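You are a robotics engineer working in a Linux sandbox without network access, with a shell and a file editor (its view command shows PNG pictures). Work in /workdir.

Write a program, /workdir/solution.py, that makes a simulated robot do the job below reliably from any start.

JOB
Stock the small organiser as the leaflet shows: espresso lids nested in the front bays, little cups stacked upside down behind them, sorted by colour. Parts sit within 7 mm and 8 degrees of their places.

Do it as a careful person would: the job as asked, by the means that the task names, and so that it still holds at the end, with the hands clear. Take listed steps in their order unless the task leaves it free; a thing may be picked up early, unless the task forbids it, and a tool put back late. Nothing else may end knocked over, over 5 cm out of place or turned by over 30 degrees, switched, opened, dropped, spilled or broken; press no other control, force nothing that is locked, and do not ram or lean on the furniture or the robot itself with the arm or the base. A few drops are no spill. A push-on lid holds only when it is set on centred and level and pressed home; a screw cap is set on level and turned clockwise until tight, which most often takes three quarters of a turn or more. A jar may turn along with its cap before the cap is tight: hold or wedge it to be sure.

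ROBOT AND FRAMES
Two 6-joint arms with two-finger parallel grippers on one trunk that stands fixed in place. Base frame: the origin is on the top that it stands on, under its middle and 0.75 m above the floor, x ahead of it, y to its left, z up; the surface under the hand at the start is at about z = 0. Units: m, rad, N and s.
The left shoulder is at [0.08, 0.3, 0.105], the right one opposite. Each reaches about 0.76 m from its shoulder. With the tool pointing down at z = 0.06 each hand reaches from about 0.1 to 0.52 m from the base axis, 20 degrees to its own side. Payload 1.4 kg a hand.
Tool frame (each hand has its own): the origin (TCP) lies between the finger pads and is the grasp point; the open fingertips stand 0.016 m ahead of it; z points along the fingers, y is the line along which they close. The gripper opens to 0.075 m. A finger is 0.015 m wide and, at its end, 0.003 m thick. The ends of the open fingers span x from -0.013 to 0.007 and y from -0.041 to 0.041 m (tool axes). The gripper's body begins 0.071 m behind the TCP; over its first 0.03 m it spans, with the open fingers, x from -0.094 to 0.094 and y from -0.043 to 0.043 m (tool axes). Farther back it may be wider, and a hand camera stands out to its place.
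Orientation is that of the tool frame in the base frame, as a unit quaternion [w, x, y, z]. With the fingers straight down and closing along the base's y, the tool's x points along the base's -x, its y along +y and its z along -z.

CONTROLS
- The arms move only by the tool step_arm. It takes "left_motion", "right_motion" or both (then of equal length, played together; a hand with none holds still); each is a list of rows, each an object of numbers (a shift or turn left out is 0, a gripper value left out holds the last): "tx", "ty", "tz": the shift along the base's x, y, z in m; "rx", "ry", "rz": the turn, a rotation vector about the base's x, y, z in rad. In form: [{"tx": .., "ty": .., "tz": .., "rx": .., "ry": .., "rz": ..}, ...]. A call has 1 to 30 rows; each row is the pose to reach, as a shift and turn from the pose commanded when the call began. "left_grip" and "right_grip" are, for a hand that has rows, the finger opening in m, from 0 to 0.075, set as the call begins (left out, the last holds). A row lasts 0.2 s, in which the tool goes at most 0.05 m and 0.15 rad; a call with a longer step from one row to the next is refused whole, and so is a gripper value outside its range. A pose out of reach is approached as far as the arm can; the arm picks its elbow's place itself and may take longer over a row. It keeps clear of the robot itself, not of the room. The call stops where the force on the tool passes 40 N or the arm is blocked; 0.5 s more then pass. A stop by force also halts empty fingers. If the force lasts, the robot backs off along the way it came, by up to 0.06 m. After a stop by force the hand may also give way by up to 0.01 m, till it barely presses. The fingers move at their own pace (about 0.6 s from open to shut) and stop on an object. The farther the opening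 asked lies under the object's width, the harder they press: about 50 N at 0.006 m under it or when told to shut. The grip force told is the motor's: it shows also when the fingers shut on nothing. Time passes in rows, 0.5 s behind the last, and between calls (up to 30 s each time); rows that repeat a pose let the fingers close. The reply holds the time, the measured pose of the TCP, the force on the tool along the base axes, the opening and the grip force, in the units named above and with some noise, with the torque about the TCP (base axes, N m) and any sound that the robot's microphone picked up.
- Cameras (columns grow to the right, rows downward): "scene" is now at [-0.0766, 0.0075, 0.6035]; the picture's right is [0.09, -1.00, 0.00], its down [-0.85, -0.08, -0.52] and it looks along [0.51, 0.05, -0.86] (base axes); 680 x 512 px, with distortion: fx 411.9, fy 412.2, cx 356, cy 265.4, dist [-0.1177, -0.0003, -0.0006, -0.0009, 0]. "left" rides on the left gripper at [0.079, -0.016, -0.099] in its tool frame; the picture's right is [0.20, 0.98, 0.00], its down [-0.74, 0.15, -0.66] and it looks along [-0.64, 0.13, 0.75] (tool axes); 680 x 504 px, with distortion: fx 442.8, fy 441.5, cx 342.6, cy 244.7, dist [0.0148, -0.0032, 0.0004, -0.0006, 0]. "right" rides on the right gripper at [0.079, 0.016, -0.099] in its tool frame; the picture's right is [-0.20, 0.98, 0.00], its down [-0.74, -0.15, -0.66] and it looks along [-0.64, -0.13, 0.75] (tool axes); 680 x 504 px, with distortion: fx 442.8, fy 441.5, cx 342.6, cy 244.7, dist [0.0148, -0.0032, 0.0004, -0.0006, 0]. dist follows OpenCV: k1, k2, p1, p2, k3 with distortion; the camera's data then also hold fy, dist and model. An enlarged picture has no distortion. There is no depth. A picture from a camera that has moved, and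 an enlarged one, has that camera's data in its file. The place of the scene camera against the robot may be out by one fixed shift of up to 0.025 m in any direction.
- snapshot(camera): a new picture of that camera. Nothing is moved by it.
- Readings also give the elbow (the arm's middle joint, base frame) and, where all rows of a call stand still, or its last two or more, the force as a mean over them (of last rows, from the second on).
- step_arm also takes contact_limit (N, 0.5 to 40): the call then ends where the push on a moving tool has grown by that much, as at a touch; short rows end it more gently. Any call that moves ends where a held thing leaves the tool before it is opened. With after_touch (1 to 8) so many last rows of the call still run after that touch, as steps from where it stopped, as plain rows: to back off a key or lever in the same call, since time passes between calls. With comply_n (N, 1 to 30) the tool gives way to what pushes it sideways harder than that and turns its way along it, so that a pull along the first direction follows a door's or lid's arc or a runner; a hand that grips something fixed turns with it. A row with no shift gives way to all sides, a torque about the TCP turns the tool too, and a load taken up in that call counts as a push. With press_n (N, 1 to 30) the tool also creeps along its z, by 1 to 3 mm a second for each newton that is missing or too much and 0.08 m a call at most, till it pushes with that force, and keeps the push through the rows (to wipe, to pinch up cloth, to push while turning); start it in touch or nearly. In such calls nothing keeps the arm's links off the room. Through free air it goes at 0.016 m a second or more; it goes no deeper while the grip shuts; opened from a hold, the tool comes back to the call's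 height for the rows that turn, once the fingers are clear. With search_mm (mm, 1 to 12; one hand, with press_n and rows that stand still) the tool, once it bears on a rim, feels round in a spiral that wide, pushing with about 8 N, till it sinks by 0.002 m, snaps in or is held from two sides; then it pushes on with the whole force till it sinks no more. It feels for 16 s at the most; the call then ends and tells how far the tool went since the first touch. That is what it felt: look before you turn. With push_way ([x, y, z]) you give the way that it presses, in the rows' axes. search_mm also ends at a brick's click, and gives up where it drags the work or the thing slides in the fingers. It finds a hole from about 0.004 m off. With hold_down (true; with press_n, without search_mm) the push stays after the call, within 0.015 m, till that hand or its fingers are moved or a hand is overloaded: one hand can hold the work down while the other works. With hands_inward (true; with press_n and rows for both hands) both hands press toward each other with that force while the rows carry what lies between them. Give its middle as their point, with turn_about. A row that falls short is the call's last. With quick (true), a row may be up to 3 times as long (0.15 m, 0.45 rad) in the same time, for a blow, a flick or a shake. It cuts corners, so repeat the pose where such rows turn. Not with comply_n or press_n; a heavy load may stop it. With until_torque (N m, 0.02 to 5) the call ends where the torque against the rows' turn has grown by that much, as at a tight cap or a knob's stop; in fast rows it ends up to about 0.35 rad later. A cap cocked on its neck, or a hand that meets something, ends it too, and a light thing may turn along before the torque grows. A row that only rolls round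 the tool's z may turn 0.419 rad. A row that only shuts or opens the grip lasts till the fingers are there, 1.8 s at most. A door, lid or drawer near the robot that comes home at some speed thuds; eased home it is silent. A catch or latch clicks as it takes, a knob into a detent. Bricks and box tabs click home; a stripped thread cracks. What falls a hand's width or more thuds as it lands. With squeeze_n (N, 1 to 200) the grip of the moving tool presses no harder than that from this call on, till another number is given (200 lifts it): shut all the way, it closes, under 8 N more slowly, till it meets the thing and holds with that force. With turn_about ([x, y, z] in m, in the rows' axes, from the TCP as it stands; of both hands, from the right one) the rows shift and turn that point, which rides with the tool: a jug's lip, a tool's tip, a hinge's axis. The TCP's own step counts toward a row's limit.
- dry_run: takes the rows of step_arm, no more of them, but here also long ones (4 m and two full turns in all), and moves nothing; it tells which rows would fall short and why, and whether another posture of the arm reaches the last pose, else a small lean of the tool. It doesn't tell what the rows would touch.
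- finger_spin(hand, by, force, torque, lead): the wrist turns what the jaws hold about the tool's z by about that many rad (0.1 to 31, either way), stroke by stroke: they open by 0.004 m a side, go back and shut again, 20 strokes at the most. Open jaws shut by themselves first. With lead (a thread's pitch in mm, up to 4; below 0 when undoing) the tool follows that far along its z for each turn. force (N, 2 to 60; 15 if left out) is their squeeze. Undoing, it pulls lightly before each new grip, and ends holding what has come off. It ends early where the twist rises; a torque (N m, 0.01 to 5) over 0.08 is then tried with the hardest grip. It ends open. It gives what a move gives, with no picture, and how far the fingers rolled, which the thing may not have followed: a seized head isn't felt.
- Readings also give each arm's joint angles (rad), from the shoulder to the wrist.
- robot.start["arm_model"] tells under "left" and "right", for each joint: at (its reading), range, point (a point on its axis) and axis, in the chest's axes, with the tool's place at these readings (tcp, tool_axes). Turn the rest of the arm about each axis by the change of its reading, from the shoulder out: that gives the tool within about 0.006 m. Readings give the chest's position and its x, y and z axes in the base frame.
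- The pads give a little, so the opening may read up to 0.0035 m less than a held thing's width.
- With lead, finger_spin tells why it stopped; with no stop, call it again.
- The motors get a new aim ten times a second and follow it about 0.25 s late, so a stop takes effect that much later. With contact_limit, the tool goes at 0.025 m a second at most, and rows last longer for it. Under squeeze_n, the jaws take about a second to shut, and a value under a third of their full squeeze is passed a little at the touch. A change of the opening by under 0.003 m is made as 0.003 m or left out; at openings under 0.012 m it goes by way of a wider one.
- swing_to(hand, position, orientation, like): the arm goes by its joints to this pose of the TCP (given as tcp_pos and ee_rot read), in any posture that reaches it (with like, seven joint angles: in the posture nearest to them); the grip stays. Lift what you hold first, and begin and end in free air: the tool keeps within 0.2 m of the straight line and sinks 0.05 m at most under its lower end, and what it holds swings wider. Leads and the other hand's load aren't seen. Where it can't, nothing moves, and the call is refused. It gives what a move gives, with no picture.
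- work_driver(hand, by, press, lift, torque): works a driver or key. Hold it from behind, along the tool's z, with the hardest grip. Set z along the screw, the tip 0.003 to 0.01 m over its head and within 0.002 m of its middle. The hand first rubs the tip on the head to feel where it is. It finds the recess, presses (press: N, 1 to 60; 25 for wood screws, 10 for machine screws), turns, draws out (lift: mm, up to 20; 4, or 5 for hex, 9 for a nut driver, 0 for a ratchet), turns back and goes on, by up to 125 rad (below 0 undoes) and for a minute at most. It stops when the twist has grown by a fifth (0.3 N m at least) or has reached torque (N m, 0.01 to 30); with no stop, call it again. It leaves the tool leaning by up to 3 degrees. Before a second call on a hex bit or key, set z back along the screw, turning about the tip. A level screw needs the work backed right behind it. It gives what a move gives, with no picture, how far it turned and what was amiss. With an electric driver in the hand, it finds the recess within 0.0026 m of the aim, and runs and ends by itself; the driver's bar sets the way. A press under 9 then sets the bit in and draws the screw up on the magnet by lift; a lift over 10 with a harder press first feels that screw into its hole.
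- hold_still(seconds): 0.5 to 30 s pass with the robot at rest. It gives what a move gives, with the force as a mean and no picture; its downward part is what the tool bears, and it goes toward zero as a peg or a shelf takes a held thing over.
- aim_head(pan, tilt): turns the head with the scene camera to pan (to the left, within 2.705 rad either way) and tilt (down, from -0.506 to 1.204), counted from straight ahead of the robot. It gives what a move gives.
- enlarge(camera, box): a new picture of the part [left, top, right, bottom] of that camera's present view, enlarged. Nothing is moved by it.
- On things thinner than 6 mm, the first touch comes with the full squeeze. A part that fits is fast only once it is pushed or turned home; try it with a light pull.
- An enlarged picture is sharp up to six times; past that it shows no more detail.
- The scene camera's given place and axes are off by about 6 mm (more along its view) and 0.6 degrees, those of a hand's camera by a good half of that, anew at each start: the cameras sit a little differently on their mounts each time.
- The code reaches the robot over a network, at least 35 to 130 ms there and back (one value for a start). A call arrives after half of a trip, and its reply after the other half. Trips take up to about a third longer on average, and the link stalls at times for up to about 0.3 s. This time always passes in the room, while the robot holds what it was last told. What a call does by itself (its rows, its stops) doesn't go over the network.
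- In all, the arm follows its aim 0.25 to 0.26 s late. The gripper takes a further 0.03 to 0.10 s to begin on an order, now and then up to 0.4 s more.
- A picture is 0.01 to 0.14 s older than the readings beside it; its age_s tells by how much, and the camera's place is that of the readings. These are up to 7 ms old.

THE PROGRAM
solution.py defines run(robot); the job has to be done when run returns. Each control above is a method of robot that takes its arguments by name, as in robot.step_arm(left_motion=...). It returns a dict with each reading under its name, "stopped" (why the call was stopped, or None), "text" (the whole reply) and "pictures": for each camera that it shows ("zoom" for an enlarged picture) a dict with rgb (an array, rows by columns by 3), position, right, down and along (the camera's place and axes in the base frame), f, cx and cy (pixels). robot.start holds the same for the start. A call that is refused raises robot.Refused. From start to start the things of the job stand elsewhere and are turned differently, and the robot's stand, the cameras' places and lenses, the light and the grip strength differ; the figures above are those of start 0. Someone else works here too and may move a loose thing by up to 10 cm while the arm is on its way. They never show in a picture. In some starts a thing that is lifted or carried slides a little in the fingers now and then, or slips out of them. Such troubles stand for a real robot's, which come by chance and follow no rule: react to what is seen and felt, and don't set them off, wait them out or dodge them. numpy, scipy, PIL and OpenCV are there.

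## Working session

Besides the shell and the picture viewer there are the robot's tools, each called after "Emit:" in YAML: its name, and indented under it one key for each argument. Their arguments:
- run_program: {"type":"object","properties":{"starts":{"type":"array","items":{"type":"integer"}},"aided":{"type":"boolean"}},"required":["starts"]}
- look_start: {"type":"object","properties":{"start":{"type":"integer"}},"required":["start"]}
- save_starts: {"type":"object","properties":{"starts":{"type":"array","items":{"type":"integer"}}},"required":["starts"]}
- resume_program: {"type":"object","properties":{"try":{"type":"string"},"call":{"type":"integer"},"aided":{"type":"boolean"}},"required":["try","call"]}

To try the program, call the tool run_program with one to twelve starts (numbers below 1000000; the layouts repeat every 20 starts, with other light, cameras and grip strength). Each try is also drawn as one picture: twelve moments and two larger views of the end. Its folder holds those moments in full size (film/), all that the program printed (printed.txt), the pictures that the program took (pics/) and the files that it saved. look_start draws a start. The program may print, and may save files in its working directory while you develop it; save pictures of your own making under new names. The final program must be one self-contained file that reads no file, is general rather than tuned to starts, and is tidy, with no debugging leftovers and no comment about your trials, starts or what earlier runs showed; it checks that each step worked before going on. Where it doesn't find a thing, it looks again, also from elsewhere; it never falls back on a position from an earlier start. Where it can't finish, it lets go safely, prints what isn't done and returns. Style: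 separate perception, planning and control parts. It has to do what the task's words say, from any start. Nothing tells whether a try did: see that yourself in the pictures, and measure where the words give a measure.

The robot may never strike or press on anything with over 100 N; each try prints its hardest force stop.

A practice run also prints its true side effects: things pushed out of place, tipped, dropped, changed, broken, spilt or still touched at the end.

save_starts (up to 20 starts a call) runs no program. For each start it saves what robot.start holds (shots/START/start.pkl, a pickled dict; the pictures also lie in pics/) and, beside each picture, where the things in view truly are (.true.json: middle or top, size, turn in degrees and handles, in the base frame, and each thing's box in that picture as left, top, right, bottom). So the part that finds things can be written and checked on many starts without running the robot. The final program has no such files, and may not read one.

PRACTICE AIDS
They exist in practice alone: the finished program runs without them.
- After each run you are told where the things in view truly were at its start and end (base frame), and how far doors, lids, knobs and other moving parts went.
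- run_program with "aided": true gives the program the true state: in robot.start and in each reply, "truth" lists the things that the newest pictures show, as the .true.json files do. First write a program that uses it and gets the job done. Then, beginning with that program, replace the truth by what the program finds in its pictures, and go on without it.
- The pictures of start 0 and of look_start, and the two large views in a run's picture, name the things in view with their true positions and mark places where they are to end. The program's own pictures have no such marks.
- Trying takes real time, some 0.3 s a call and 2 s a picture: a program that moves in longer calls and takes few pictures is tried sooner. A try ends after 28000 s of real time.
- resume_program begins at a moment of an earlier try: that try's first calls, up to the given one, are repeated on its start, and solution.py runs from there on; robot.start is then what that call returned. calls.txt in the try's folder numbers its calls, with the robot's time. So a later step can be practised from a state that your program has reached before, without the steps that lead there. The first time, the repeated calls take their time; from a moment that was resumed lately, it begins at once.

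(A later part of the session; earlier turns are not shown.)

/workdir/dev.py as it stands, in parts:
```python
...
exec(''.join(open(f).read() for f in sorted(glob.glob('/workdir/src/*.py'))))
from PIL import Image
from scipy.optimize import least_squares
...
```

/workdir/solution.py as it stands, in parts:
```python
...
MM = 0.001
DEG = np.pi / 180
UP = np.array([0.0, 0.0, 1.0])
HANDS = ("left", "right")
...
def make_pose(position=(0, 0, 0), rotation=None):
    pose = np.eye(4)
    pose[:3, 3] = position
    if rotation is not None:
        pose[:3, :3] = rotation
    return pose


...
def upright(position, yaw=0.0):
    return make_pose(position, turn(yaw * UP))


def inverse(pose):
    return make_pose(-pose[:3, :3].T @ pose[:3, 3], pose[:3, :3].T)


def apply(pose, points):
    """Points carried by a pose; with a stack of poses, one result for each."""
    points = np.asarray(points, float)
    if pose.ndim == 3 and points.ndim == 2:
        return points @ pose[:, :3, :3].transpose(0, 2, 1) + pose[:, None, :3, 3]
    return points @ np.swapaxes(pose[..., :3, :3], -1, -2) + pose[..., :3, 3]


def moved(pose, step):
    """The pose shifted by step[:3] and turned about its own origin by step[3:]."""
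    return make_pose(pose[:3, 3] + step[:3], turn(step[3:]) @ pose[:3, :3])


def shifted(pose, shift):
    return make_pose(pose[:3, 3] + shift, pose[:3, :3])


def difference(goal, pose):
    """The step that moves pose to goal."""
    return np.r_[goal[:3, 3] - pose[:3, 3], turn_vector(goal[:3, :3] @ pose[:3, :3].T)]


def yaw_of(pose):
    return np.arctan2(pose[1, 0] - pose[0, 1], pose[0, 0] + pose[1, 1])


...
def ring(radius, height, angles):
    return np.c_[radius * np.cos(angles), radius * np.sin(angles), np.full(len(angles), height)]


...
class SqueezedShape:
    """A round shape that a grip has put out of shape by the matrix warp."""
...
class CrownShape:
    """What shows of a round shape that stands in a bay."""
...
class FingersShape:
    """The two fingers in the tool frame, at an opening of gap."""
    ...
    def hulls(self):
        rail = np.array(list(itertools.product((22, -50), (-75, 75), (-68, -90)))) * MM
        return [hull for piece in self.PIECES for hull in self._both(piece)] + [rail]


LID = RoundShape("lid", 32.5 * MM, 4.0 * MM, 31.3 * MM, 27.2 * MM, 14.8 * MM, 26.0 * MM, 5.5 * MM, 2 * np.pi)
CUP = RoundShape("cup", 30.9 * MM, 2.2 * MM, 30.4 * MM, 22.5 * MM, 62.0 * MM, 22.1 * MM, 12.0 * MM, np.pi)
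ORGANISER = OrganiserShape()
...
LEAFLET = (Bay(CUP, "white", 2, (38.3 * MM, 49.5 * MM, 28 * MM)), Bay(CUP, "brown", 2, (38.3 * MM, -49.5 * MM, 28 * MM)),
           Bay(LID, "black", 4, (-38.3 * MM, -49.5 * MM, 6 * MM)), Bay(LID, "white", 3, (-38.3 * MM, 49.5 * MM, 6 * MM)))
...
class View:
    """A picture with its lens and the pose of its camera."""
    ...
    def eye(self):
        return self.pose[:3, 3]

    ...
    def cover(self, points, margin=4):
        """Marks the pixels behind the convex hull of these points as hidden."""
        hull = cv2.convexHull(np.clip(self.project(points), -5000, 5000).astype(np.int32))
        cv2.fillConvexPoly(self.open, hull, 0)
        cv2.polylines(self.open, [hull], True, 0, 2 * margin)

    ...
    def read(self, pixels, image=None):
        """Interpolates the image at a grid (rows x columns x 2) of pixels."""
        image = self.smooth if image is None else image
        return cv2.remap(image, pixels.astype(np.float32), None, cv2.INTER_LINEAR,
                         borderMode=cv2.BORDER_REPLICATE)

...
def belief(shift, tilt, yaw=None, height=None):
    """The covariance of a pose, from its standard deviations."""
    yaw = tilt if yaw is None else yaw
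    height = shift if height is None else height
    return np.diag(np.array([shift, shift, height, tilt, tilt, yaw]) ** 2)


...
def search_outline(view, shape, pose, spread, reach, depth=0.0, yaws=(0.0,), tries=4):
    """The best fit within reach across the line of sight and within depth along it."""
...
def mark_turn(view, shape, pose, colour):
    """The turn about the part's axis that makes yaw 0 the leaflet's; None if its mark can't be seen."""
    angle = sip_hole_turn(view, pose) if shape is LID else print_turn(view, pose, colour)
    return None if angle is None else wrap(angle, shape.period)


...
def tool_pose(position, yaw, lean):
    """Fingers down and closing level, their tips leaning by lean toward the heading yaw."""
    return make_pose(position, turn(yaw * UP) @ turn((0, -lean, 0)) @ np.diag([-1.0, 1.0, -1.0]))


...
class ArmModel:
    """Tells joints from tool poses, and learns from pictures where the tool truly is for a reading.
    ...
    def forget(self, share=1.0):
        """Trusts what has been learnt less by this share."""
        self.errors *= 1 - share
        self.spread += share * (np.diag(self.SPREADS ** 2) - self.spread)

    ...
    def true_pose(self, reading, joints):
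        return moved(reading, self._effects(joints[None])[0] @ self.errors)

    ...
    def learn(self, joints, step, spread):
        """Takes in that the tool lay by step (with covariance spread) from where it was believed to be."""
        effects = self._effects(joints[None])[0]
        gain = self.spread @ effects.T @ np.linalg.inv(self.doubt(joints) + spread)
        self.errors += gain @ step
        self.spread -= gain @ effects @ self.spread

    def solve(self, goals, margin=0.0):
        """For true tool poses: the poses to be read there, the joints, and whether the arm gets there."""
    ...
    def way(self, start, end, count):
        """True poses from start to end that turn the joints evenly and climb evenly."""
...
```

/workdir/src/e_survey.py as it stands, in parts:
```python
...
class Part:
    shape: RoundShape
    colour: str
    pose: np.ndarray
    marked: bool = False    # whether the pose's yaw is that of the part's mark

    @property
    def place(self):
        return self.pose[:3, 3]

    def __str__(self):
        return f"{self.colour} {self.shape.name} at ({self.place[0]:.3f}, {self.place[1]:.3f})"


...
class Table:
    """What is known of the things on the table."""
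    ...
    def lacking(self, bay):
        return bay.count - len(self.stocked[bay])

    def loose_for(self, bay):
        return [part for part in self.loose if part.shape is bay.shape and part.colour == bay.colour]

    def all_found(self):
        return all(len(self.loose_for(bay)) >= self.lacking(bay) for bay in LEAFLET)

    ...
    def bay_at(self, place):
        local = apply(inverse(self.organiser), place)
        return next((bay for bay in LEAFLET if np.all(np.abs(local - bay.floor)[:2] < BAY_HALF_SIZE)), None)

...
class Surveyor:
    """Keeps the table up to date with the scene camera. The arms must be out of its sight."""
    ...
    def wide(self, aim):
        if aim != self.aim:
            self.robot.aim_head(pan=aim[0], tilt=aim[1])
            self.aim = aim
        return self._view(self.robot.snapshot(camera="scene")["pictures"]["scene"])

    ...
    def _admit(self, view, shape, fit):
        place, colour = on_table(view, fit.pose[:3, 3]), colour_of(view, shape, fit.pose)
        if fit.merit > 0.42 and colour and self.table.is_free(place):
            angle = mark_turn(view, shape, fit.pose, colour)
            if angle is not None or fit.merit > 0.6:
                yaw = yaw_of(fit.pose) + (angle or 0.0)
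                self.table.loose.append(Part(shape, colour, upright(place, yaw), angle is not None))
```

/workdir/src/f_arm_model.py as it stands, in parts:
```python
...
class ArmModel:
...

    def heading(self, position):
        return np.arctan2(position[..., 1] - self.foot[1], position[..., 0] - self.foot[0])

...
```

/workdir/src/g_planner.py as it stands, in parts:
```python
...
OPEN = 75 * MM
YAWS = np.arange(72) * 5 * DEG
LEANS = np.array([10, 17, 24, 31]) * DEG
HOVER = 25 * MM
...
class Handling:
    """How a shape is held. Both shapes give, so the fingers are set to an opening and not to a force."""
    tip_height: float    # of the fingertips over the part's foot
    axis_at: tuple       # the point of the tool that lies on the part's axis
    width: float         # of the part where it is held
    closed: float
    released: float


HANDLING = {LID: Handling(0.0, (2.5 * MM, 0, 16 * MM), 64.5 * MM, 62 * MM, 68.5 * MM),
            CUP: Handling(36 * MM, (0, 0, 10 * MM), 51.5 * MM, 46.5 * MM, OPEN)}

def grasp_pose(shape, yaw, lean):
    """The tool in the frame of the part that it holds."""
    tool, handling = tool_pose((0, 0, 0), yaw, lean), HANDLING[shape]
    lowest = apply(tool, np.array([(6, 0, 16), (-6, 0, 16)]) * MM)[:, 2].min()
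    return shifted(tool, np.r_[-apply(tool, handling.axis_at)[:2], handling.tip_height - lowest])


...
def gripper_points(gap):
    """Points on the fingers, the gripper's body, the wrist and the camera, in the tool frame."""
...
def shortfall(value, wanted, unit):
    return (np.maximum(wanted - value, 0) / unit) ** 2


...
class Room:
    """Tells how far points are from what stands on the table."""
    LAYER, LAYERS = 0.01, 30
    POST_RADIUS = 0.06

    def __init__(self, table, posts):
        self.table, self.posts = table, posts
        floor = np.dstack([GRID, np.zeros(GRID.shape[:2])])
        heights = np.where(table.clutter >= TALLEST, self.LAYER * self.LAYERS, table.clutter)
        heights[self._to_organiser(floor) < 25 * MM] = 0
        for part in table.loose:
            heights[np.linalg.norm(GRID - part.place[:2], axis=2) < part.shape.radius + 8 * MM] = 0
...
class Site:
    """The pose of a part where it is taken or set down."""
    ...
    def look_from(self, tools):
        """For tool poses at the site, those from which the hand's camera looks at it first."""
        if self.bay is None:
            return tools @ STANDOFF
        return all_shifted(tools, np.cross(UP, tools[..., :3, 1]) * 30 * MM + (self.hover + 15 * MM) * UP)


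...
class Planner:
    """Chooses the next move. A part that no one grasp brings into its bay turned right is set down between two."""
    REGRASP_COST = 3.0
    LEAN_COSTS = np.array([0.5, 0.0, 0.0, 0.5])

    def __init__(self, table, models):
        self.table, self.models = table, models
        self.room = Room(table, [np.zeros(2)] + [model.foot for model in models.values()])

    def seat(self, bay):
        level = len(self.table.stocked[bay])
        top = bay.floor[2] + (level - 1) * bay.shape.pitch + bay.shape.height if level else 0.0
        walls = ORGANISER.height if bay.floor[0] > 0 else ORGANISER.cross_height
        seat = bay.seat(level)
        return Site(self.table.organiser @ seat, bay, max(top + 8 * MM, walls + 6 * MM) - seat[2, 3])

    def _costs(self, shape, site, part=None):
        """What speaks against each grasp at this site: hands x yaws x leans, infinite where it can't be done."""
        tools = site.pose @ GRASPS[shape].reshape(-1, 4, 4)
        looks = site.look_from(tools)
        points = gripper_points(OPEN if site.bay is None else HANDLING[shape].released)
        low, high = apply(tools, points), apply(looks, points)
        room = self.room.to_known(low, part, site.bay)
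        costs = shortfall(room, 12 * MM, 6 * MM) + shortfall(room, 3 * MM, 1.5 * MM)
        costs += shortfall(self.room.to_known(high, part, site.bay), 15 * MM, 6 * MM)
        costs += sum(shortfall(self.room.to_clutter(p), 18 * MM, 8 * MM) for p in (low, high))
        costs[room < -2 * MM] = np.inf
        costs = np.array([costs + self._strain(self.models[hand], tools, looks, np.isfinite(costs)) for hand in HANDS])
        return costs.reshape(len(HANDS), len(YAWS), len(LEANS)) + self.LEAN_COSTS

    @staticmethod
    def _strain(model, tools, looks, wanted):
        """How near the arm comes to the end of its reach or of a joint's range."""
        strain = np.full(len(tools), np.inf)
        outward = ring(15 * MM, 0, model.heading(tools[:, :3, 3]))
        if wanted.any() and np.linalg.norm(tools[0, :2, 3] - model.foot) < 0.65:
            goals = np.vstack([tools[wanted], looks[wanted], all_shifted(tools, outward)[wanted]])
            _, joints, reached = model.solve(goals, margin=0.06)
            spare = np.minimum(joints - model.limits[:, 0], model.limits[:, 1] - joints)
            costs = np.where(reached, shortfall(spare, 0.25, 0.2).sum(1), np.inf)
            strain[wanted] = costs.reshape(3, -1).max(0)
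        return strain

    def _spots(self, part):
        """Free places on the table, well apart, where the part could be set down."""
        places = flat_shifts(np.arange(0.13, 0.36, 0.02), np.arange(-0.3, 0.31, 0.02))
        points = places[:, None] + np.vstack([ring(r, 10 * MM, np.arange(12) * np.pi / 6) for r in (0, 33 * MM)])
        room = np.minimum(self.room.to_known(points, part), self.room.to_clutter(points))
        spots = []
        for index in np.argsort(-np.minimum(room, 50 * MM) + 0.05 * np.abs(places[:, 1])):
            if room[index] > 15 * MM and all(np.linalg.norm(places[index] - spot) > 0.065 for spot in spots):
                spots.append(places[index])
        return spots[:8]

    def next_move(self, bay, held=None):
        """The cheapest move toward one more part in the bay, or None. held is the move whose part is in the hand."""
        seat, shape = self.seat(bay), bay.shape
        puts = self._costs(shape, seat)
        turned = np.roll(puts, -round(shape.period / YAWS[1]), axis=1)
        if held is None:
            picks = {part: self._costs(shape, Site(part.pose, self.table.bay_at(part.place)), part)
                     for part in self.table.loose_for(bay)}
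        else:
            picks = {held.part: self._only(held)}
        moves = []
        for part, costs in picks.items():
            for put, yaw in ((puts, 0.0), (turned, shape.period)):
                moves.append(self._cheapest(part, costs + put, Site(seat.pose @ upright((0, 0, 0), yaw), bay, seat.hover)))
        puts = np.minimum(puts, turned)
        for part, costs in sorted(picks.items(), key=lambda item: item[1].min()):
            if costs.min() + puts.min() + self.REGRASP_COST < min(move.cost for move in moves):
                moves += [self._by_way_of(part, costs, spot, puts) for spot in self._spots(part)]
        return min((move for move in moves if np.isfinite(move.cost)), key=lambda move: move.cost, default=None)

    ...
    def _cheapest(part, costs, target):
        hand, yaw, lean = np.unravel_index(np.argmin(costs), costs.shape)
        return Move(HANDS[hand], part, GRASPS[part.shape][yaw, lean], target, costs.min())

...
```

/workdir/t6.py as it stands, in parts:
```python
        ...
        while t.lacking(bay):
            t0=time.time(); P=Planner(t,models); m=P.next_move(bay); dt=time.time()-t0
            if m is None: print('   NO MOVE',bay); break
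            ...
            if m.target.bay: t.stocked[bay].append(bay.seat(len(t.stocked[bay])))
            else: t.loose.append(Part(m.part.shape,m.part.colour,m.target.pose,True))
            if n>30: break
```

View /workdir/v/a.png

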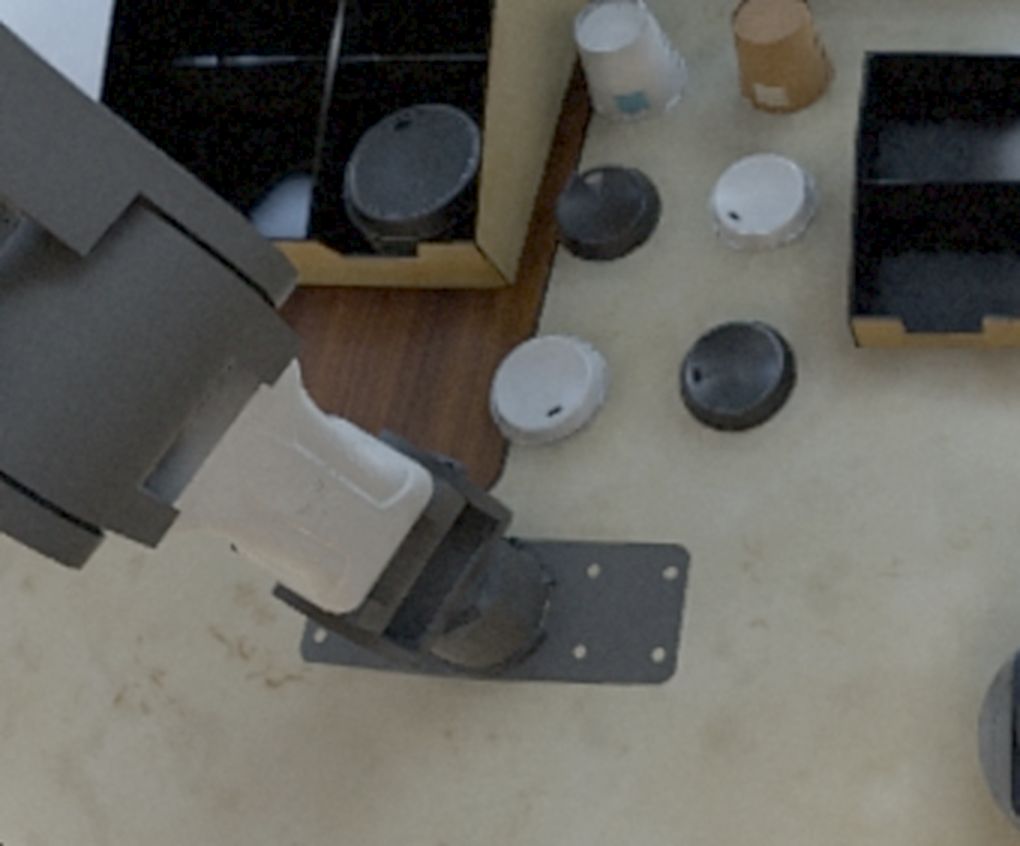

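```bash
cd /workdir; python3 - <<'E'
s=open('src/g_planner.py').read()
s=s.replace("LEANS = np.array([10, 17, 24, 31]) * DEG","LEANS = np.array([-10, 0, 10, 17, 24, 31]) * DEG")
s=s.replace("LEAN_COSTS = np.array([0.5, 0.0, 0.0, 0.5])","LEAN_COSTS = np.array([2.0, 1.0, 0.5, 0.0, 0.0, 0.7])")
s=s.replace('''    axis_at: tuple       # the point of the tool that lies on the part's axis
''','''    axis_at: float       # where the part's axis crosses the fingers, along the tool's z
''')
s=s.replace('''    released: float

''','''    released: float
    drop: float          # how far over its seat on another part it is let go

''')
s=s.replace('''{LID: Handling(0.0, (2.5 * MM, 0, 16 * MM), 64.5 * MM, 62 * MM, 68.5 * MM),
            CUP: Handling(36 * MM, (0, 0, 10 * MM), 51.5 * MM, 46.5 * MM, OPEN)}''','''{LID: Handling(0.0, 16 * MM, 64.5 * MM, 62 * MM, 68.5 * MM, 1.5 * MM),
            CUP: Handling(36 * MM, 10 * MM, 51.5 * MM, 46.5 * MM, OPEN, 6 * MM)}''')
s=s.replace('''    return shifted(tool, np.r_[-apply(tool, handling.axis_at)[:2], handling.tip_height - lowest])''','''    on_axis = apply(tool, (7.5 * MM * lean if shape is LID else 0.0, 0, handling.axis_at))
    return shifted(tool, np.r_[-on_axis[:2], handling.tip_height - lowest])''')
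s=s.replace("POST_RADIUS = 0.06","POST_RADIUS = 0.055")
s=s.replace('''    def __init__(self, table, models):
        self.table, self.models = table, models
''','''    def __init__(self, table, models, failures):
        self.table, self.models, self.failures = table, models, failures
''')
s=s.replace('''        costs[room < -2 * MM] = np.inf
        costs = np.array([costs + self._strain(self.models[hand], tools, looks, np.isfinite(costs)) for hand in HANDS])
''','''        costs[room < -2 * MM] = np.inf
        if site.bay is not None:
            costs[tools[:, :3, 1] @ self.table.organiser[:3, 1] < -0.2] = np.inf
        costs = np.array([costs + self._strain(self.models[hand], tools, looks, np.isfinite(costs)) for hand in HANDS])
        for hand, failed in self.failures:
            shift = np.linalg.norm(tools[:, :3, 3] - failed[:3, 3], axis=1)
            angle = np.linalg.norm(tools[:, :3, :3] - failed[:3, :3], axis=(1, 2)) / np.sqrt(2)
            costs[HANDS.index(hand)] += 4 * np.exp(-(shift / 0.03) ** 2 - (angle / (20 * DEG)) ** 2)
''')
s=s.replace('''            costs = np.where(reached, shortfall(spare, 0.25, 0.2).sum(1), np.inf)
            strain[wanted] = costs.reshape(3, -1).max(0)''','''            costs = shortfall(spare, 0.25, 0.2).sum(1) + 0.3 * ((joints - model.rest)[:, 4:] ** 2).sum(1)
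            strain[wanted] = np.where(reached, costs, np.inf).reshape(3, -1).max(0)''')
s=s.replace('''        """How near the arm comes to the end of its reach or of a joint's range."""''','''        """How far the wrist is twisted, and how near the arm comes to the end of its reach or of a joint's range."""''')
s=s.replace('''    def seat(self, bay):
        level = len(self.table.stocked[bay])
        top = bay.floor[2] + (level - 1) * bay.shape.pitch + bay.shape.height if level else 0.0
        walls = ORGANISER.height if bay.floor[0] > 0 else ORGANISER.cross_height
        seat = bay.seat(level)
        return Site(self.table.organiser @ seat, bay, max(top + 8 * MM, walls + 6 * MM) - seat[2, 3])
''','''    def site_at(self, pose):
        bay = self.table.bay_at(pose[:3, 3])
        if bay is None:
            return Site(pose)
        walls = ORGANISER.height if bay.floor[0] > 0 else ORGANISER.cross_height
        tops = [below[2, 3] + bay.shape.height for below in self.table.stocked[bay]]
        return Site(pose, bay, max([walls, *tops]) + 7 * MM - pose[2, 3])
''')
s=s.replace("seat, shape = self.seat(bay), bay.shape","seat, shape = self.site_at(self.table.organiser @ bay.seat(len(self.table.stocked[bay]))), bay.shape")
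s=s.replace('''            picks = {part: self._costs(shape, Site(part.pose, self.table.bay_at(part.place)), part)
                     for part in self.table.loose_for(bay)}''','''            picks = {part: self._costs(shape, self.site_at(part.pose), part) for part in self.table.loose_for(bay)}''')
s=s.replace("moves.append(self._cheapest(part, costs + put, Site(seat.pose @ upright((0, 0, 0), yaw), bay, seat.hover)))","moves.append(self._cheapest(part, costs + put, self.site_at(seat.pose @ upright((0, 0, 0), yaw))))")
s=s.replace("return spots[:8]","return spots[:7]")
open('src/g_planner.py','w').write(s)
s=open('t6.py').read().replace("Planner(t,models)","Planner(t,models,[])")
open('t6.py','w').write(s)
E
cat > src/h_control.py <<'E'
# =============================================================================
# Control: one arm with its gripper and camera
# =============================================================================

ROW_KEYS = ("tx", "ty", "tz", "rx", "ry", "rz")


class Trouble(Exception):
    """A step did not work out; the table has to be looked at afresh."""


class Arm:
    def __init__(self, robot, name):
        self.robot, self.name, self.state = robot, name, robot.start
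        self.side = 1 if name == "left" else -1
        self.model = ArmModel(robot.start["arm_model"][name], robot.start["chest position"])
        self.mount = inverse(self.reading) @ View(robot.start["pictures"][name]).pose
        self.ready, self.rest = (tool_pose(np.r_[self.model.foot, 0] + ring(0.19, 0.15, np.array([heading]))[0],
                                           heading, 10 * DEG) for heading in (0.0, self.side * 70 * DEG))

    @property
    def reading(self):
        w, x, y, z = self.state[f"{self.name}_ee_rot"]
        return make_pose(self.state[f"{self.name}_tcp_pos"], Rotation.from_quat([x, y, z, w]).as_matrix())

    @property
    def joints(self):
        return np.array(self.state[f"{self.name}_joint angles"])[self.model.used]

    @property
    def pose(self):
        """Where the tool is believed to be truly."""
        return self.model.true_pose(self.reading, self.joints)

    @property
    def gap(self):
        return self.state[f"{self.name}_finger_gap"]

    def step(self, steps, grip=None):
        """Plays rows of shifts and turns from the pose last commanded."""
        options = {f"{self.name}_motion": [dict(zip(ROW_KEYS, map(float, step))) for step in steps]}
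        if grip is not None:
            options[f"{self.name}_grip"] = float(grip)
        try:
            self.state = self.robot.step_arm(**options)
        except self.robot.Refused as refusal:
            raise Trouble(f"the {self.name} arm refused a move: {refusal}")
        if self.state["stopped"]:
            raise Trouble(f"the {self.name} arm stopped: {self.state['stopped']}")

    def grip(self, opening):
        self.step([np.zeros(6)], opening)

    def follow(self, goals, pace=0.03, grip=None):
        """Moves through these true poses, pace metres a row."""
        corners = [self.reading, *self.model.solve(np.array(goals))[0]]
        steps = np.array([difference(b, a) for a, b in zip(corners, corners[1:])])
        lengths = np.maximum(np.linalg.norm(steps[:, :3], axis=1) / pace, np.linalg.norm(steps[:, 3:], axis=1) / 0.14)
        marks = np.r_[0, np.cumsum(lengths + 1e-9)]
        places = np.interp(np.linspace(0, marks[-1], int(marks[-1]) + 2)[1:], marks, np.arange(len(marks)))
        legs = np.minimum(places.astype(int), len(steps) - 1)
        rows = [moved(corners[leg], (place - leg) * steps[leg]) for leg, place in zip(legs, places)]
        origin = corners[0]
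        for first in range(0, len(rows), 20):
            batch = rows[first:first + 20]
            self.step([difference(row, origin) for row in batch], grip)
            origin = batch[-1]

    def near(self, goal, within):
        step = difference(goal, self.pose)
        return np.linalg.norm(step[:3]) < within and np.linalg.norm(step[3:]) < 0.6 * DEG * within / MM

    def settle(self, goal, within=1.5 * MM):
        """Works off what the soft joints leave of the way to goal."""
        for _ in range(3):
            if self.near(goal, within):
                return
            self.follow([goal])
        if not self.near(goal, within + 5 * MM):
            raise Trouble(f"the {self.name} arm does not get to where it should")

    def descend(self, goal):
        """Goes down to goal ever more slowly, so that each leg works off the lag of the one before."""
        for above, pace in ((20 * MM, 0.012), (7 * MM, 0.008), (0.0, 0.004)):
            stage = shifted(goal, above * UP)
            if self.pose[2, 3] > stage[2, 3] + 0.5 * above:
                self.follow([stage], pace)
                log('down', err=difference(goal, self.pose), arm=self)  #DEV
                if not self.near(stage, 7 * MM):
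                    raise Trouble(f"something is in the {self.name} hand's way")
        if self.pose[2, 3] > goal[2, 3] + 2 * MM:
            self.follow([goal])
            log('down+', err=difference(goal, self.pose), arm=self)  #DEV

    def view(self):
        """A new picture of the hand's camera, with the fingers masked."""
        view = View(self.robot.snapshot(camera=self.name)["pictures"][self.name], self.pose @ self.mount)
        for hull in FingersShape(self.gap).hulls():
            view.cover(apply(self.pose, hull))
        return view

    def find_mount(self, picture):
        """Measures the camera's true place on the gripper from how it sees the fingers; tells if that worked."""
        fit = search_outline(View(picture, self.mount), FingersShape(self.gap), np.eye(4),
                             belief(3 * MM, 0.3 * DEG), 8 * MM, 4 * MM)
        log('mount', fit=fit, err=difference(fit.pose, np.eye(4)))  #DEV
        if fit.support > 0.55:
            self.mount = inverse(fit.pose) @ self.mount
        return fit.support > 0.55

    def locate(self, view, shape, pose):
        """Finds a thing that stands near pose, and learns from that where the tool is.

        Returns the thing's pose as the tool now has it, or None. The view's pose is brought up to date.
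        """
        tool, carry = self.pose, np.eye(6)
        carry[:3, 3:] = np.cross(np.eye(3), pose[:3, 3] - tool[:3, 3]).T
        doubt = carry @ self.model.doubt(self.joints) @ carry.T
        reach = min(5 * MM + 2.5 * np.sqrt(np.diag(doubt)[:3].max()), 0.06)
        yaws = np.array([0, -4, 4]) * DEG if shape is ORGANISER else (0.0,)
        spread = 2 * doubt + belief(reach / 2, 0.0, yaw=3 * DEG, height=0.0)
        fit = search_outline(view, shape, pose, spread, reach, min(reach / 2, 0.016), yaws)
        log('locate', fit=fit, err=difference(fit.pose, pose))  #DEV
        if fit.support < 0.45 or fit.seen < 0.12:
            self.model.forget(0.05)
            return None
        in_tool = inverse(tool) @ fit.pose
        noise = belief(2 * MM, 0.1 * DEG, yaw=0.5 * DEG if shape is ORGANISER else 1.0, height=0.5 * MM)
        back = np.linalg.inv(carry)
        self.model.learn(self.joints, back @ difference(pose, fit.pose), back @ (4 * fit.spread + noise) @ back.T)
        view.pose = self.pose @ self.mount
        return self.pose @ in_tool

    def see_held(self, view, part, in_hand):
        """The part's pose in the tool, looked for near in_hand; None if it isn't there. The view then masks it."""
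        closing = in_hand[1, :3]
        squeeze = min(self.gap / HANDLING[part.shape].width, 1.0)
        warp = np.eye(3) + (squeeze - 1) * np.outer(closing, closing)
        fit = search_outline(view, SqueezedShape(part.shape, warp), self.pose @ in_hand,
                             belief(4 * MM, 3 * DEG), 8 * MM)
        if fit.support < 0.42:
            log('held?', fit=fit, arm=self)  #DEV
            return None
        angle = mark_turn(view, part.shape, fit.pose @ make_pose(rotation=warp), part.colour)
        seen = fit.pose @ upright((0, 0, 0), angle or 0.0)
        log('held', fit=fit, err=difference(seen, self.pose @ in_hand), arm=self, mark=angle)  #DEV
        view.cover(apply(seen, part.shape.hull()))
        return inverse(self.pose) @ seen


E
cat > src/i_job.py <<'E'
# =============================================================================
# The job
# =============================================================================

class Job:
    """Moves one part at a time, and looks over the table with both arms at rest before each move."""
    PATIENCE = 7      # steps in a row that may fail
    MOST_STEPS = 70

    def __init__(self, robot):
        self.robot, self.table = robot, Table()
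        self.surveyor = Surveyor(robot, self.table)
        self.arms = {hand: Arm(robot, hand) for hand in HANDS}
        self.planner = None
        self.uncalibrated = list(self.arms.values())
        self.away = None       # the arm that isn't at rest
        self.way_out = None    # the height to which it must rise before it may go sideways
        self.held = None       # the move whose part is in the hand
        self.in_hand = None    # that part's pose in the tool
        self.aim = None        # the hand and the tool pose that are being tried
        self.failures = []     # those that did not work

    def run(self):
        for arm in self.arms.values():
            self.withdraw(arm)
        failed = 0
        for _ in range(self.MOST_STEPS):
            try:
                self.survey()
                if not self.next_step():
                    break
                failed = 0
            except Trouble as trouble:
                print(f"Trying again, because {trouble}.")
                self.failures += [self.aim] if self.aim else []
                failed += 1
            self.aim = None
            self.go_to_rest()
            if failed >= self.PATIENCE:
                break
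        self.report()

    def next_step(self):
        """Returns whether there was anything left to do."""
        bay = next((bay for bay in LEAFLET if self.table.lacking(bay)), None)
        if bay is None:
            return False
        if self.uncalibrated:
            self.calibrate(self.uncalibrated[0])
            return True
        move = self.planner.next_move(bay, self.held)
        if move is None:
            raise Trouble(f"none of the {bay} can be found or reached")
        log('MOVE', move=move)  #DEV
        if self.held is None:
            self.pick(move)
        if move.target.bay is None:
            self.set_down(move)
        else:
            self.stock(move)
        return True

    def report(self):
        for bay in LEAFLET:
            if self.table.lacking(bay):
                print(f"Not done: {self.table.lacking(bay)} of the {bay} not in place.")

    def survey(self):
        if not self.surveyor.survey():
            raise Trouble("the organiser is not to be seen")
        self.planner = Planner(self.table, {hand: arm.model for hand, arm in self.arms.items()}, self.failures)
        log('survey', table=self.table)  #DEV

    # ---- Getting about

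    def withdraw(self, arm):
        """Takes an arm from where it starts out of the scene camera's sight."""
        found = arm.find_mount(self.robot.start["pictures"][arm.name])
        back = shifted(arm.pose, (-0.12, 0, 0.03))
        arm.follow([back, *arm.model.way(back, arm.ready, 6), *arm.model.way(arm.ready, arm.rest, 10)], grip=OPEN)
        if not found:
            arm.find_mount(self.robot.snapshot(camera=arm.name)["pictures"][arm.name])

    def route(self, arm, start, end):
        points = gripper_points(arm.gap)
        if self.held:
            points = np.vstack([points, apply(self.in_hand, self.held.part.shape.hull())])
        return self.planner.route(arm.name, start, end, points)

    def travel(self, arm, goal):
        lead = [arm.pose] if self.away is arm else arm.model.way(arm.pose, arm.ready, 10)
        self.away = arm
        arm.follow([*lead, *self.route(arm, lead[-1], goal)])
        arm.settle(goal, 10 * MM)

    def rise(self, arm):
        if self.way_out is not None:
            arm.follow([shifted(arm.pose, (self.way_out - arm.pose[2, 3]) * UP)], pace=0.01)
            self.way_out = None

    def go_to_rest(self):
        for _ in range(3):
            arm = self.away
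            if arm is None:
                return
            try:
                self.rise(arm)
                if self.held:
                    self.check_hold(arm)
                arm.follow([*self.route(arm, arm.pose, arm.ready), *arm.model.way(arm.ready, arm.rest, 10)],
                           grip=None if self.held else OPEN)
                self.away = None
            except Trouble as trouble:
                print(f"Drawing back again, because {trouble}.")

    # ---- Looking with a hand's camera

    def calibrate(self, arm):
        """Learns how far the arm's readings are out, by looking at the organiser from two sides."""
        organiser = self.table.organiser
        arm.model.forget()
        for (x, y, z), yaw, lean in (((-0.10, 0.07, 0.125), -20, 15), ((-0.06, 0.12, 0.135), -75, 20)):
            self.travel(arm, organiser @ tool_pose((x, arm.side * y, z), arm.side * yaw * DEG, lean * DEG))
            self.sight_organiser(arm, arm.view())
        self.go_to_rest()
        self.survey()
        if np.linalg.norm(difference(self.table.organiser, organiser) * (1, 1, 1, 0.1, 0.1, 0.1)) > 4 * MM:
            raise Trouble("the organiser has been moved")
        self.uncalibrated.remove(arm)

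    def sight_organiser(self, arm, view):
        found = arm.locate(view, ORGANISER, self.table.organiser)
        if found is None:
            raise Trouble("the organiser is not where it was")
        return upright(found[:3, 3], yaw_of(found))

    def sight_part(self, arm, part):
        view = arm.view()
        found = arm.locate(view, part.shape, part.pose)
        if found is None:
            raise Trouble(f"the {part} is not there")
        angle = mark_turn(view, part.shape, found, part.colour)
        log('mark', mark=angle)  #DEV
        if angle is not None:
            part.pose = upright(part.place, yaw_of(found) + angle)
            if abs(angle) > 12 * DEG:
                raise Trouble(f"the {part} is turned otherwise than it seemed")
        return upright(found[:3, 3], yaw_of(part.pose))

    def check_hold(self, arm):
        """Makes sure that the part is in the hand and notes how it sits; returns the view of that."""
        view, part = arm.view(), self.held.part
        seen = arm.see_held(view, part, self.in_hand)
        if seen is None:
            self.held = None
            raise Trouble(f"the {part.colour} {part.shape.name} is not in the hand")
        self.in_hand = seen
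        return view

    # ---- Handling a part

    def pick(self, move):
        arm, part = self.arms[move.hand], move.part
        site = self.planner.site_at(part.pose)
        self.aim = move.hand, part.pose @ move.grasp
        self.travel(arm, site.look_from(part.pose @ move.grasp))
        hover = shifted(self.sight_part(arm, part) @ move.grasp, site.hover * UP)
        arm.follow([hover])
        arm.settle(hover)
        pose = self.sight_part(arm, part)
        self.way_out = hover[2, 3]
        arm.descend(pose @ move.grasp)
        if part.shape is LID and site.bay is None:
            arm.step([(0, 0, -2 * MM, 0, 0, 0)])
        arm.grip(HANDLING[part.shape].closed)
        log('grip', err=difference(pose @ move.grasp, arm.pose), arm=arm)  #DEV
        self.table.loose.remove(part)
        self.held, self.in_hand = move, inverse(arm.pose) @ pose
        self.rise(arm)
        self.check_hold(arm)

    def tool_for(self, pose):
        return pose @ inverse(self.in_hand)

    def let_go(self, arm, site, pose, opening):
        """Lowers the held part from over the site to pose, and rises without it."""
        self.way_out = self.tool_for(site.pose)[2, 3] + site.hover
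        arm.descend(self.tool_for(pose))
        arm.grip(opening)
        log('open', err=difference(self.tool_for(pose), arm.pose), arm=arm)  #DEV
        self.held = None
        self.rise(arm)

    def set_down(self, move):
        arm, site = self.arms[move.hand], move.target
        self.aim = move.hand, site.pose @ move.grasp
        self.travel(arm, shifted(self.tool_for(site.pose), site.hover * UP))
        self.check_hold(arm)
        self.let_go(arm, site, shifted(site.pose, 1.5 * MM * UP), OPEN)
        self.table.loose.append(Part(move.part.shape, move.part.colour, site.pose))

    def stock(self, move):
        arm, site, bay = self.arms[move.hand], move.target, move.target.bay
        seat, handling = inverse(self.table.organiser) @ site.pose, HANDLING[bay.shape]
        self.aim = move.hand, site.pose @ move.grasp
        self.travel(arm, site.look_from(self.tool_for(site.pose)))
        pose = self.sight_organiser(arm, self.check_hold(arm)) @ seat
        hover = shifted(self.tool_for(pose), site.hover * UP)
        arm.follow([hover], pace=0.015)
        arm.settle(hover)
        pose = self.sight_organiser(arm, self.check_hold(arm)) @ seat
        drop = handling.drop if self.table.stocked[bay] else 2.5 * MM
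        self.let_go(arm, site, shifted(pose, drop * UP), handling.released)
        arm.follow([site.look_from(site.pose @ move.grasp)], grip=OPEN)
        self.check_seat(arm, bay, seat)

    def check_seat(self, arm, bay, seat):
        view = arm.view()
        organiser = self.sight_organiser(arm, view)
        fit = search_outline(view, CrownShape(bay.shape), organiser @ seat, belief(4 * MM, 3 * DEG), 10 * MM, 4 * MM)
        angle = mark_turn(view, bay.shape, fit.pose, bay.colour)
        pose = inverse(organiser) @ fit.pose @ upright((0, 0, 0), angle or 0.0)
        log('SEAT', fit=fit, err=difference(pose, seat), mark=angle)  #DEV
        self.table.stocked[bay].append(seat)


def run(robot):
    Job(robot).run()
E
python3 - <<'E'
s=open('/workdir/src/e_survey.py').read()
s=s.replace("    marked: bool = False    # whether the pose's yaw is that of the part's mark\n","").replace("upright(place, yaw), angle is not None))","upright(place, yaw)))")
s=s.replace("    pose: np.ndarray\n\n    @property\n    def place","    pose: np.ndarray    # its yaw is that of the part's mark\n\n    @property\n    def place")
open('/workdir/src/e_survey.py','w').write(s)
s=open('/workdir/t6.py').read().replace("m.target.pose,True)","m.target.pose)")
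open('/workdir/t6.py','w').write(s)
E
cat > rec.py <<'E'


# ---- dev recording
import pickle as _pk, time as _tm
class Rec:
    def __init__(s,robot):
        s._r=robot; s.start=robot.start; s.Refused=robot.Refused; s.log=[('start',{},robot.start)]; s.truth=robot.start.get('truth'); s.t=0
    def __getattr__(s,n):
        f=getattr(s._r,n)
        def g(**a):
            r=f(**a); s.log.append((n,a,r)); s.t=r.get('time_s',s.t)
            if r.get('truth'): s.truth=r['truth']
            return r
        return g
    def save(s): _pk.dump(s.log,open('log.pkl','wb'))
np.set_printoptions(precision=1,suppress=True,linewidth=200)
def md(d): return np.r_[d[:3]/MM,d[3:]/DEG]
_R=None; _F=None; _print=print
def print(*a):
    _print(*a)
    if _F: _print('%d t%.0f !!'%(len(_R.log)-1,_R.t),*a,file=_F,flush=True)
def log(tag,fit=None,err=None,arm=None,move=None,table=None,**k):
    o=['%d t%.0f'%(len(_R.log)-1,_R.t) if _R else '',tag]
    if fit is not None: o.append('s%.2f v%.2f'%(fit.support,fit.seen))
    if err is not None: o.append(str(md(err)))
    if arm is not None: o.append('gap %.1f/%.1f Fz %.1f'%(arm.gap/MM,arm.state[arm.name+'_grip_force'],arm.state[arm.name+'_force'][2]))
    if 'mark' in k: m=k.pop('mark'); o.append('mark '+('None' if m is None else '%.0f'%(m/DEG)))
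    if move is not None:
        G=move.part.pose@move.grasp; Q=move.target.pose@move.grasp; yaw=lambda G: np.arctan2(-G[0,1],G[1,1])/DEG
        o.append('%s %s lean %.0f yaw %.0f -> %.0f %s cost %.1f'%(move.part,move.hand,np.arcsin(-move.grasp[2,0]*-1)/DEG*-1,yaw(G),yaw(Q),'BAY' if move.target.bay else move.target.pose[:2,3]/MM,move.cost))
    if table is not None:
        o.append('org %s %.1f loose %d all %s'%(table.organiser[:2,3]/MM,yaw_of(table.organiser)/DEG,len(table.loose),table.all_found()))
    if k: o.append(str(k))
    if tag in('SEAT','survey') and _R and _R.truth:
        T=_R.truth if isinstance(_R.truth,list) else _R.truth['things']
        org=[t for t in T if t['name']=='small organiser']
        if org and tag=='survey':
            O=upright((*org[0]['centre'][:2],0),(org[0]['yaw']+90)*DEG)
            for t in T:
                if t['name'] in('espresso lid','little paper cup'):
                    p=apply(inverse(O),t['centre'])/MM
                    if abs(p[0])<80 and abs(p[1])<101: o.append('\n      TRUE %s %s z %.0f yaw %.0f tilt %s'%(t['name'][-3:],np.array([p[0]-np.sign(p[0])*38.3,p[1]-np.sign(p[1])*49.5]),t['foot_top_z'][0]*1000,t['yaw']-org[0]['yaw'],t['tilt']))
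                    elif t['tilt']>3: o.append('\n      TRUE TIPPED %s'%t)
    _print(*o,file=_F,flush=True)
_run=run
def run(robot):
    global _R,_F
    _R=Rec(robot); _F=open('dev.txt','w')
    try: _run(_R)
    finally: _R.save()
E
python3 - <<'E'
s=open('/workdir/dev.py').read()
s=s.replace("from PIL import Image","def log(*a,**k): pass\nfrom PIL import Image")
open('/workdir/dev.py','w').write(s)
E
python3 t6.py 1 | cut -c1-175; cat src/*.py rec.py > solution.py
```

```text
runs/008_start1
  white cup at (0.396, -0.146)   right lean 31 yaw    1 ->  100 (131,  -65) cost   9.1 | known  11  22 clut   5  26 true 172 171 | z 153 rt  29 172 | 7.3s
  white cup at (0.130, -0.060)   right lean 24 yaw  115 ->   41 BAY         cost   1.7 | known  19   5 clut  21  17 true 231 180 | z 141 rt  17 206 | 2.5s
  white cup at (0.382, 0.276)    left  lean 31 yaw   75 -> -120 (133,  104) cost  20.8 | known  16  22 clut -10  16 true  22  78 | z 123 rt  17  15 | 8.7s
  white cup at (0.130, 0.100)    left  lean 17 yaw   -5 ->  -34 BAY         cost   2.6 | known  18  12 clut   7  62 true 153 152 | z 165 rt  16 153 | 2.5s
  brown cup at (0.389, -0.238)   right lean 24 yaw  -50 ->   36 BAY         cost   2.4 | known  35   7 clut   9  45 true  87 116 | z 153 rt  22  95 | 3.4s
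  brown cup at (0.387, 0.179)    left  lean 17 yaw  -20 ->  -44 BAY         cost   0.6 | known  15  12 clut  33  20 true  60  63 | z 183 rt  22  87 | 2.7s
  black lid at (0.175, -0.150)   right lean 17 yaw   -0 ->  -90 (350, -297) cost  16.6 | known  14  23 clut  20  15 true 207 226 | z  72 rt  25  18 | 17.7s
  black lid at (0.350, -0.300)   right lean 24 yaw  -45 ->   26 BAY         cost  12.1 | known  42  -1 clut  22   9 true  17  51 | z 117 rt  19  34 | 4.8s
  black lid at (0.182, 0.179)    left  lean 17 yaw  -87 ->  -85 (170, -177) cost  14.4 | known  23  32 clut  19  35 true  26  72 | z 102 rt  17  98 | 14.1s
  black lid at (0.170, -0.180)   left  lean 10 yaw  -70 ->    1 BAY         cost  10.9 | known  34   1 clut  29  14 true 168 203 | z  87 rt  19 183 | 3.1s
  black lid at (0.281, -0.239)   right lean  0 yaw  -14 ->  145 (170, -180) cost  13.7 | known  17  31 clut  18  19 true  72  84 | z  71 rt  14  72 | 7.9s
  black lid at (0.170, -0.180)   left  lean 10 yaw  -80 ->    1 BAY         cost   7.9 | known  32   2 clut  28  14 true 164 197 | z  87 rt  19 178 | 2.7s
  black lid at (0.283, 0.274)    left  lean 24 yaw   86 ->  -75 (209,  204) cost  25.7 | known  10  13 clut  -9   9 true  17  77 | z 207 rt -12  15 | 6.7s
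  black lid at (0.210, 0.200)    right lean 17 yaw   70 ->   26 BAY         cost   6.9 | known   8   1 clut  27  14 true  54 113 | z 102 rt  16  95 | 2.1s
  white lid at (0.289, 0.180)    left  lean 24 yaw  -40 ->    1 BAY         cost  19.6 | known  11   1 clut  42   5 true  32  46 | z 102 rt  15  71 | 3.2s
  white lid at (0.297, -0.146)   right lean 24 yaw    6 ->  -10 (246, -179) cost  21.9 | known   4  30 clut  26  28 true 174 180 | z  42 rt  10 154 | 8.1s
  white lid at (0.250, -0.180)   right lean 10 yaw  110 ->    1 BAY         cost  18.6 | known  39   1 clut   7  10 true  91  57 | z 102 rt  21  91 | 10.0s
  white lid at (0.170, 0.283)    left  lean 10 yaw  -71 ->  -80 (230,  199) cost  28.8 | known   6   6 clut   5  26 true  21  30 | z  42 rt   6  21 | 8.1s
  white lid at (0.230, 0.200)    left  lean 10 yaw   25 ->    1 BAY         cost  13.1 | known  21   2 clut  19  10 true  47  74 | z 102 rt  21  67 | 2.0s
```

```bash
cd /workdir; python3 - <<'E'
s=open('src/g_planner.py').read()
s=s.replace("POST_RADIUS = 0.055","POST_RADIUS = 0.045")
s=s.replace('''        self.room = Room(table, [np.zeros(2)] + [model.foot for model in models.values()])
''','''        feet = [model.foot + model.shift for model in models.values()]
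        self.room = Room(table, [*feet, np.mean(feet, axis=0) - (0.06, 0)])
''')
s=s.replace('''        costs = np.array([costs + self._strain(self.models[hand], tools, looks, np.isfinite(costs)) for hand in HANDS])
''','''        costs = np.array([costs + self._strain(self.models[hand], tools, looks, points, np.isfinite(costs))
                          for hand in HANDS])
''')
s=s.replace("def _strain(model, tools, looks, wanted):","def _strain(model, tools, looks, points, wanted):")
s=s.replace('''        """How far the wrist is twisted, and how near the arm comes to the end of its reach or of a joint's range."""''','''        """How far the wrist is twisted, and how near the arm comes to its own foot and to the ends of its reach."""''')
s=s.replace("            _, joints, reached = model.solve(goals, margin=0.06)\n","            readings, joints, reached = model.solve(goals, margin=0.06)\n")
s=s.replace('''            strain[wanted] = np.where(reached, costs, np.inf).reshape(3, -1).max(0)''','''            to_foot = np.linalg.norm(apply(readings, points[::3])[..., :2] - model.foot, axis=2).min(1)
            costs += shortfall(to_foot, 70 * MM, 4 * MM)
            strain[wanted] = np.where(reached, costs, np.inf).reshape(3, -1).max(0)''')
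s=s.replace("points[::3]","points")
open('src/g_planner.py','w').write(s)
s=open('src/f_arm_model.py').read()
s=s.replace('''    def heading(self''','''    @property
    def shift(self):
        """Of the whole arm along the table."""
        return self.errors[10:12]

    def heading(self''')
open('src/f_arm_model.py','w').write(s)
E
cat src/*.py rec.py > solution.py
```

```text
(no output)
```

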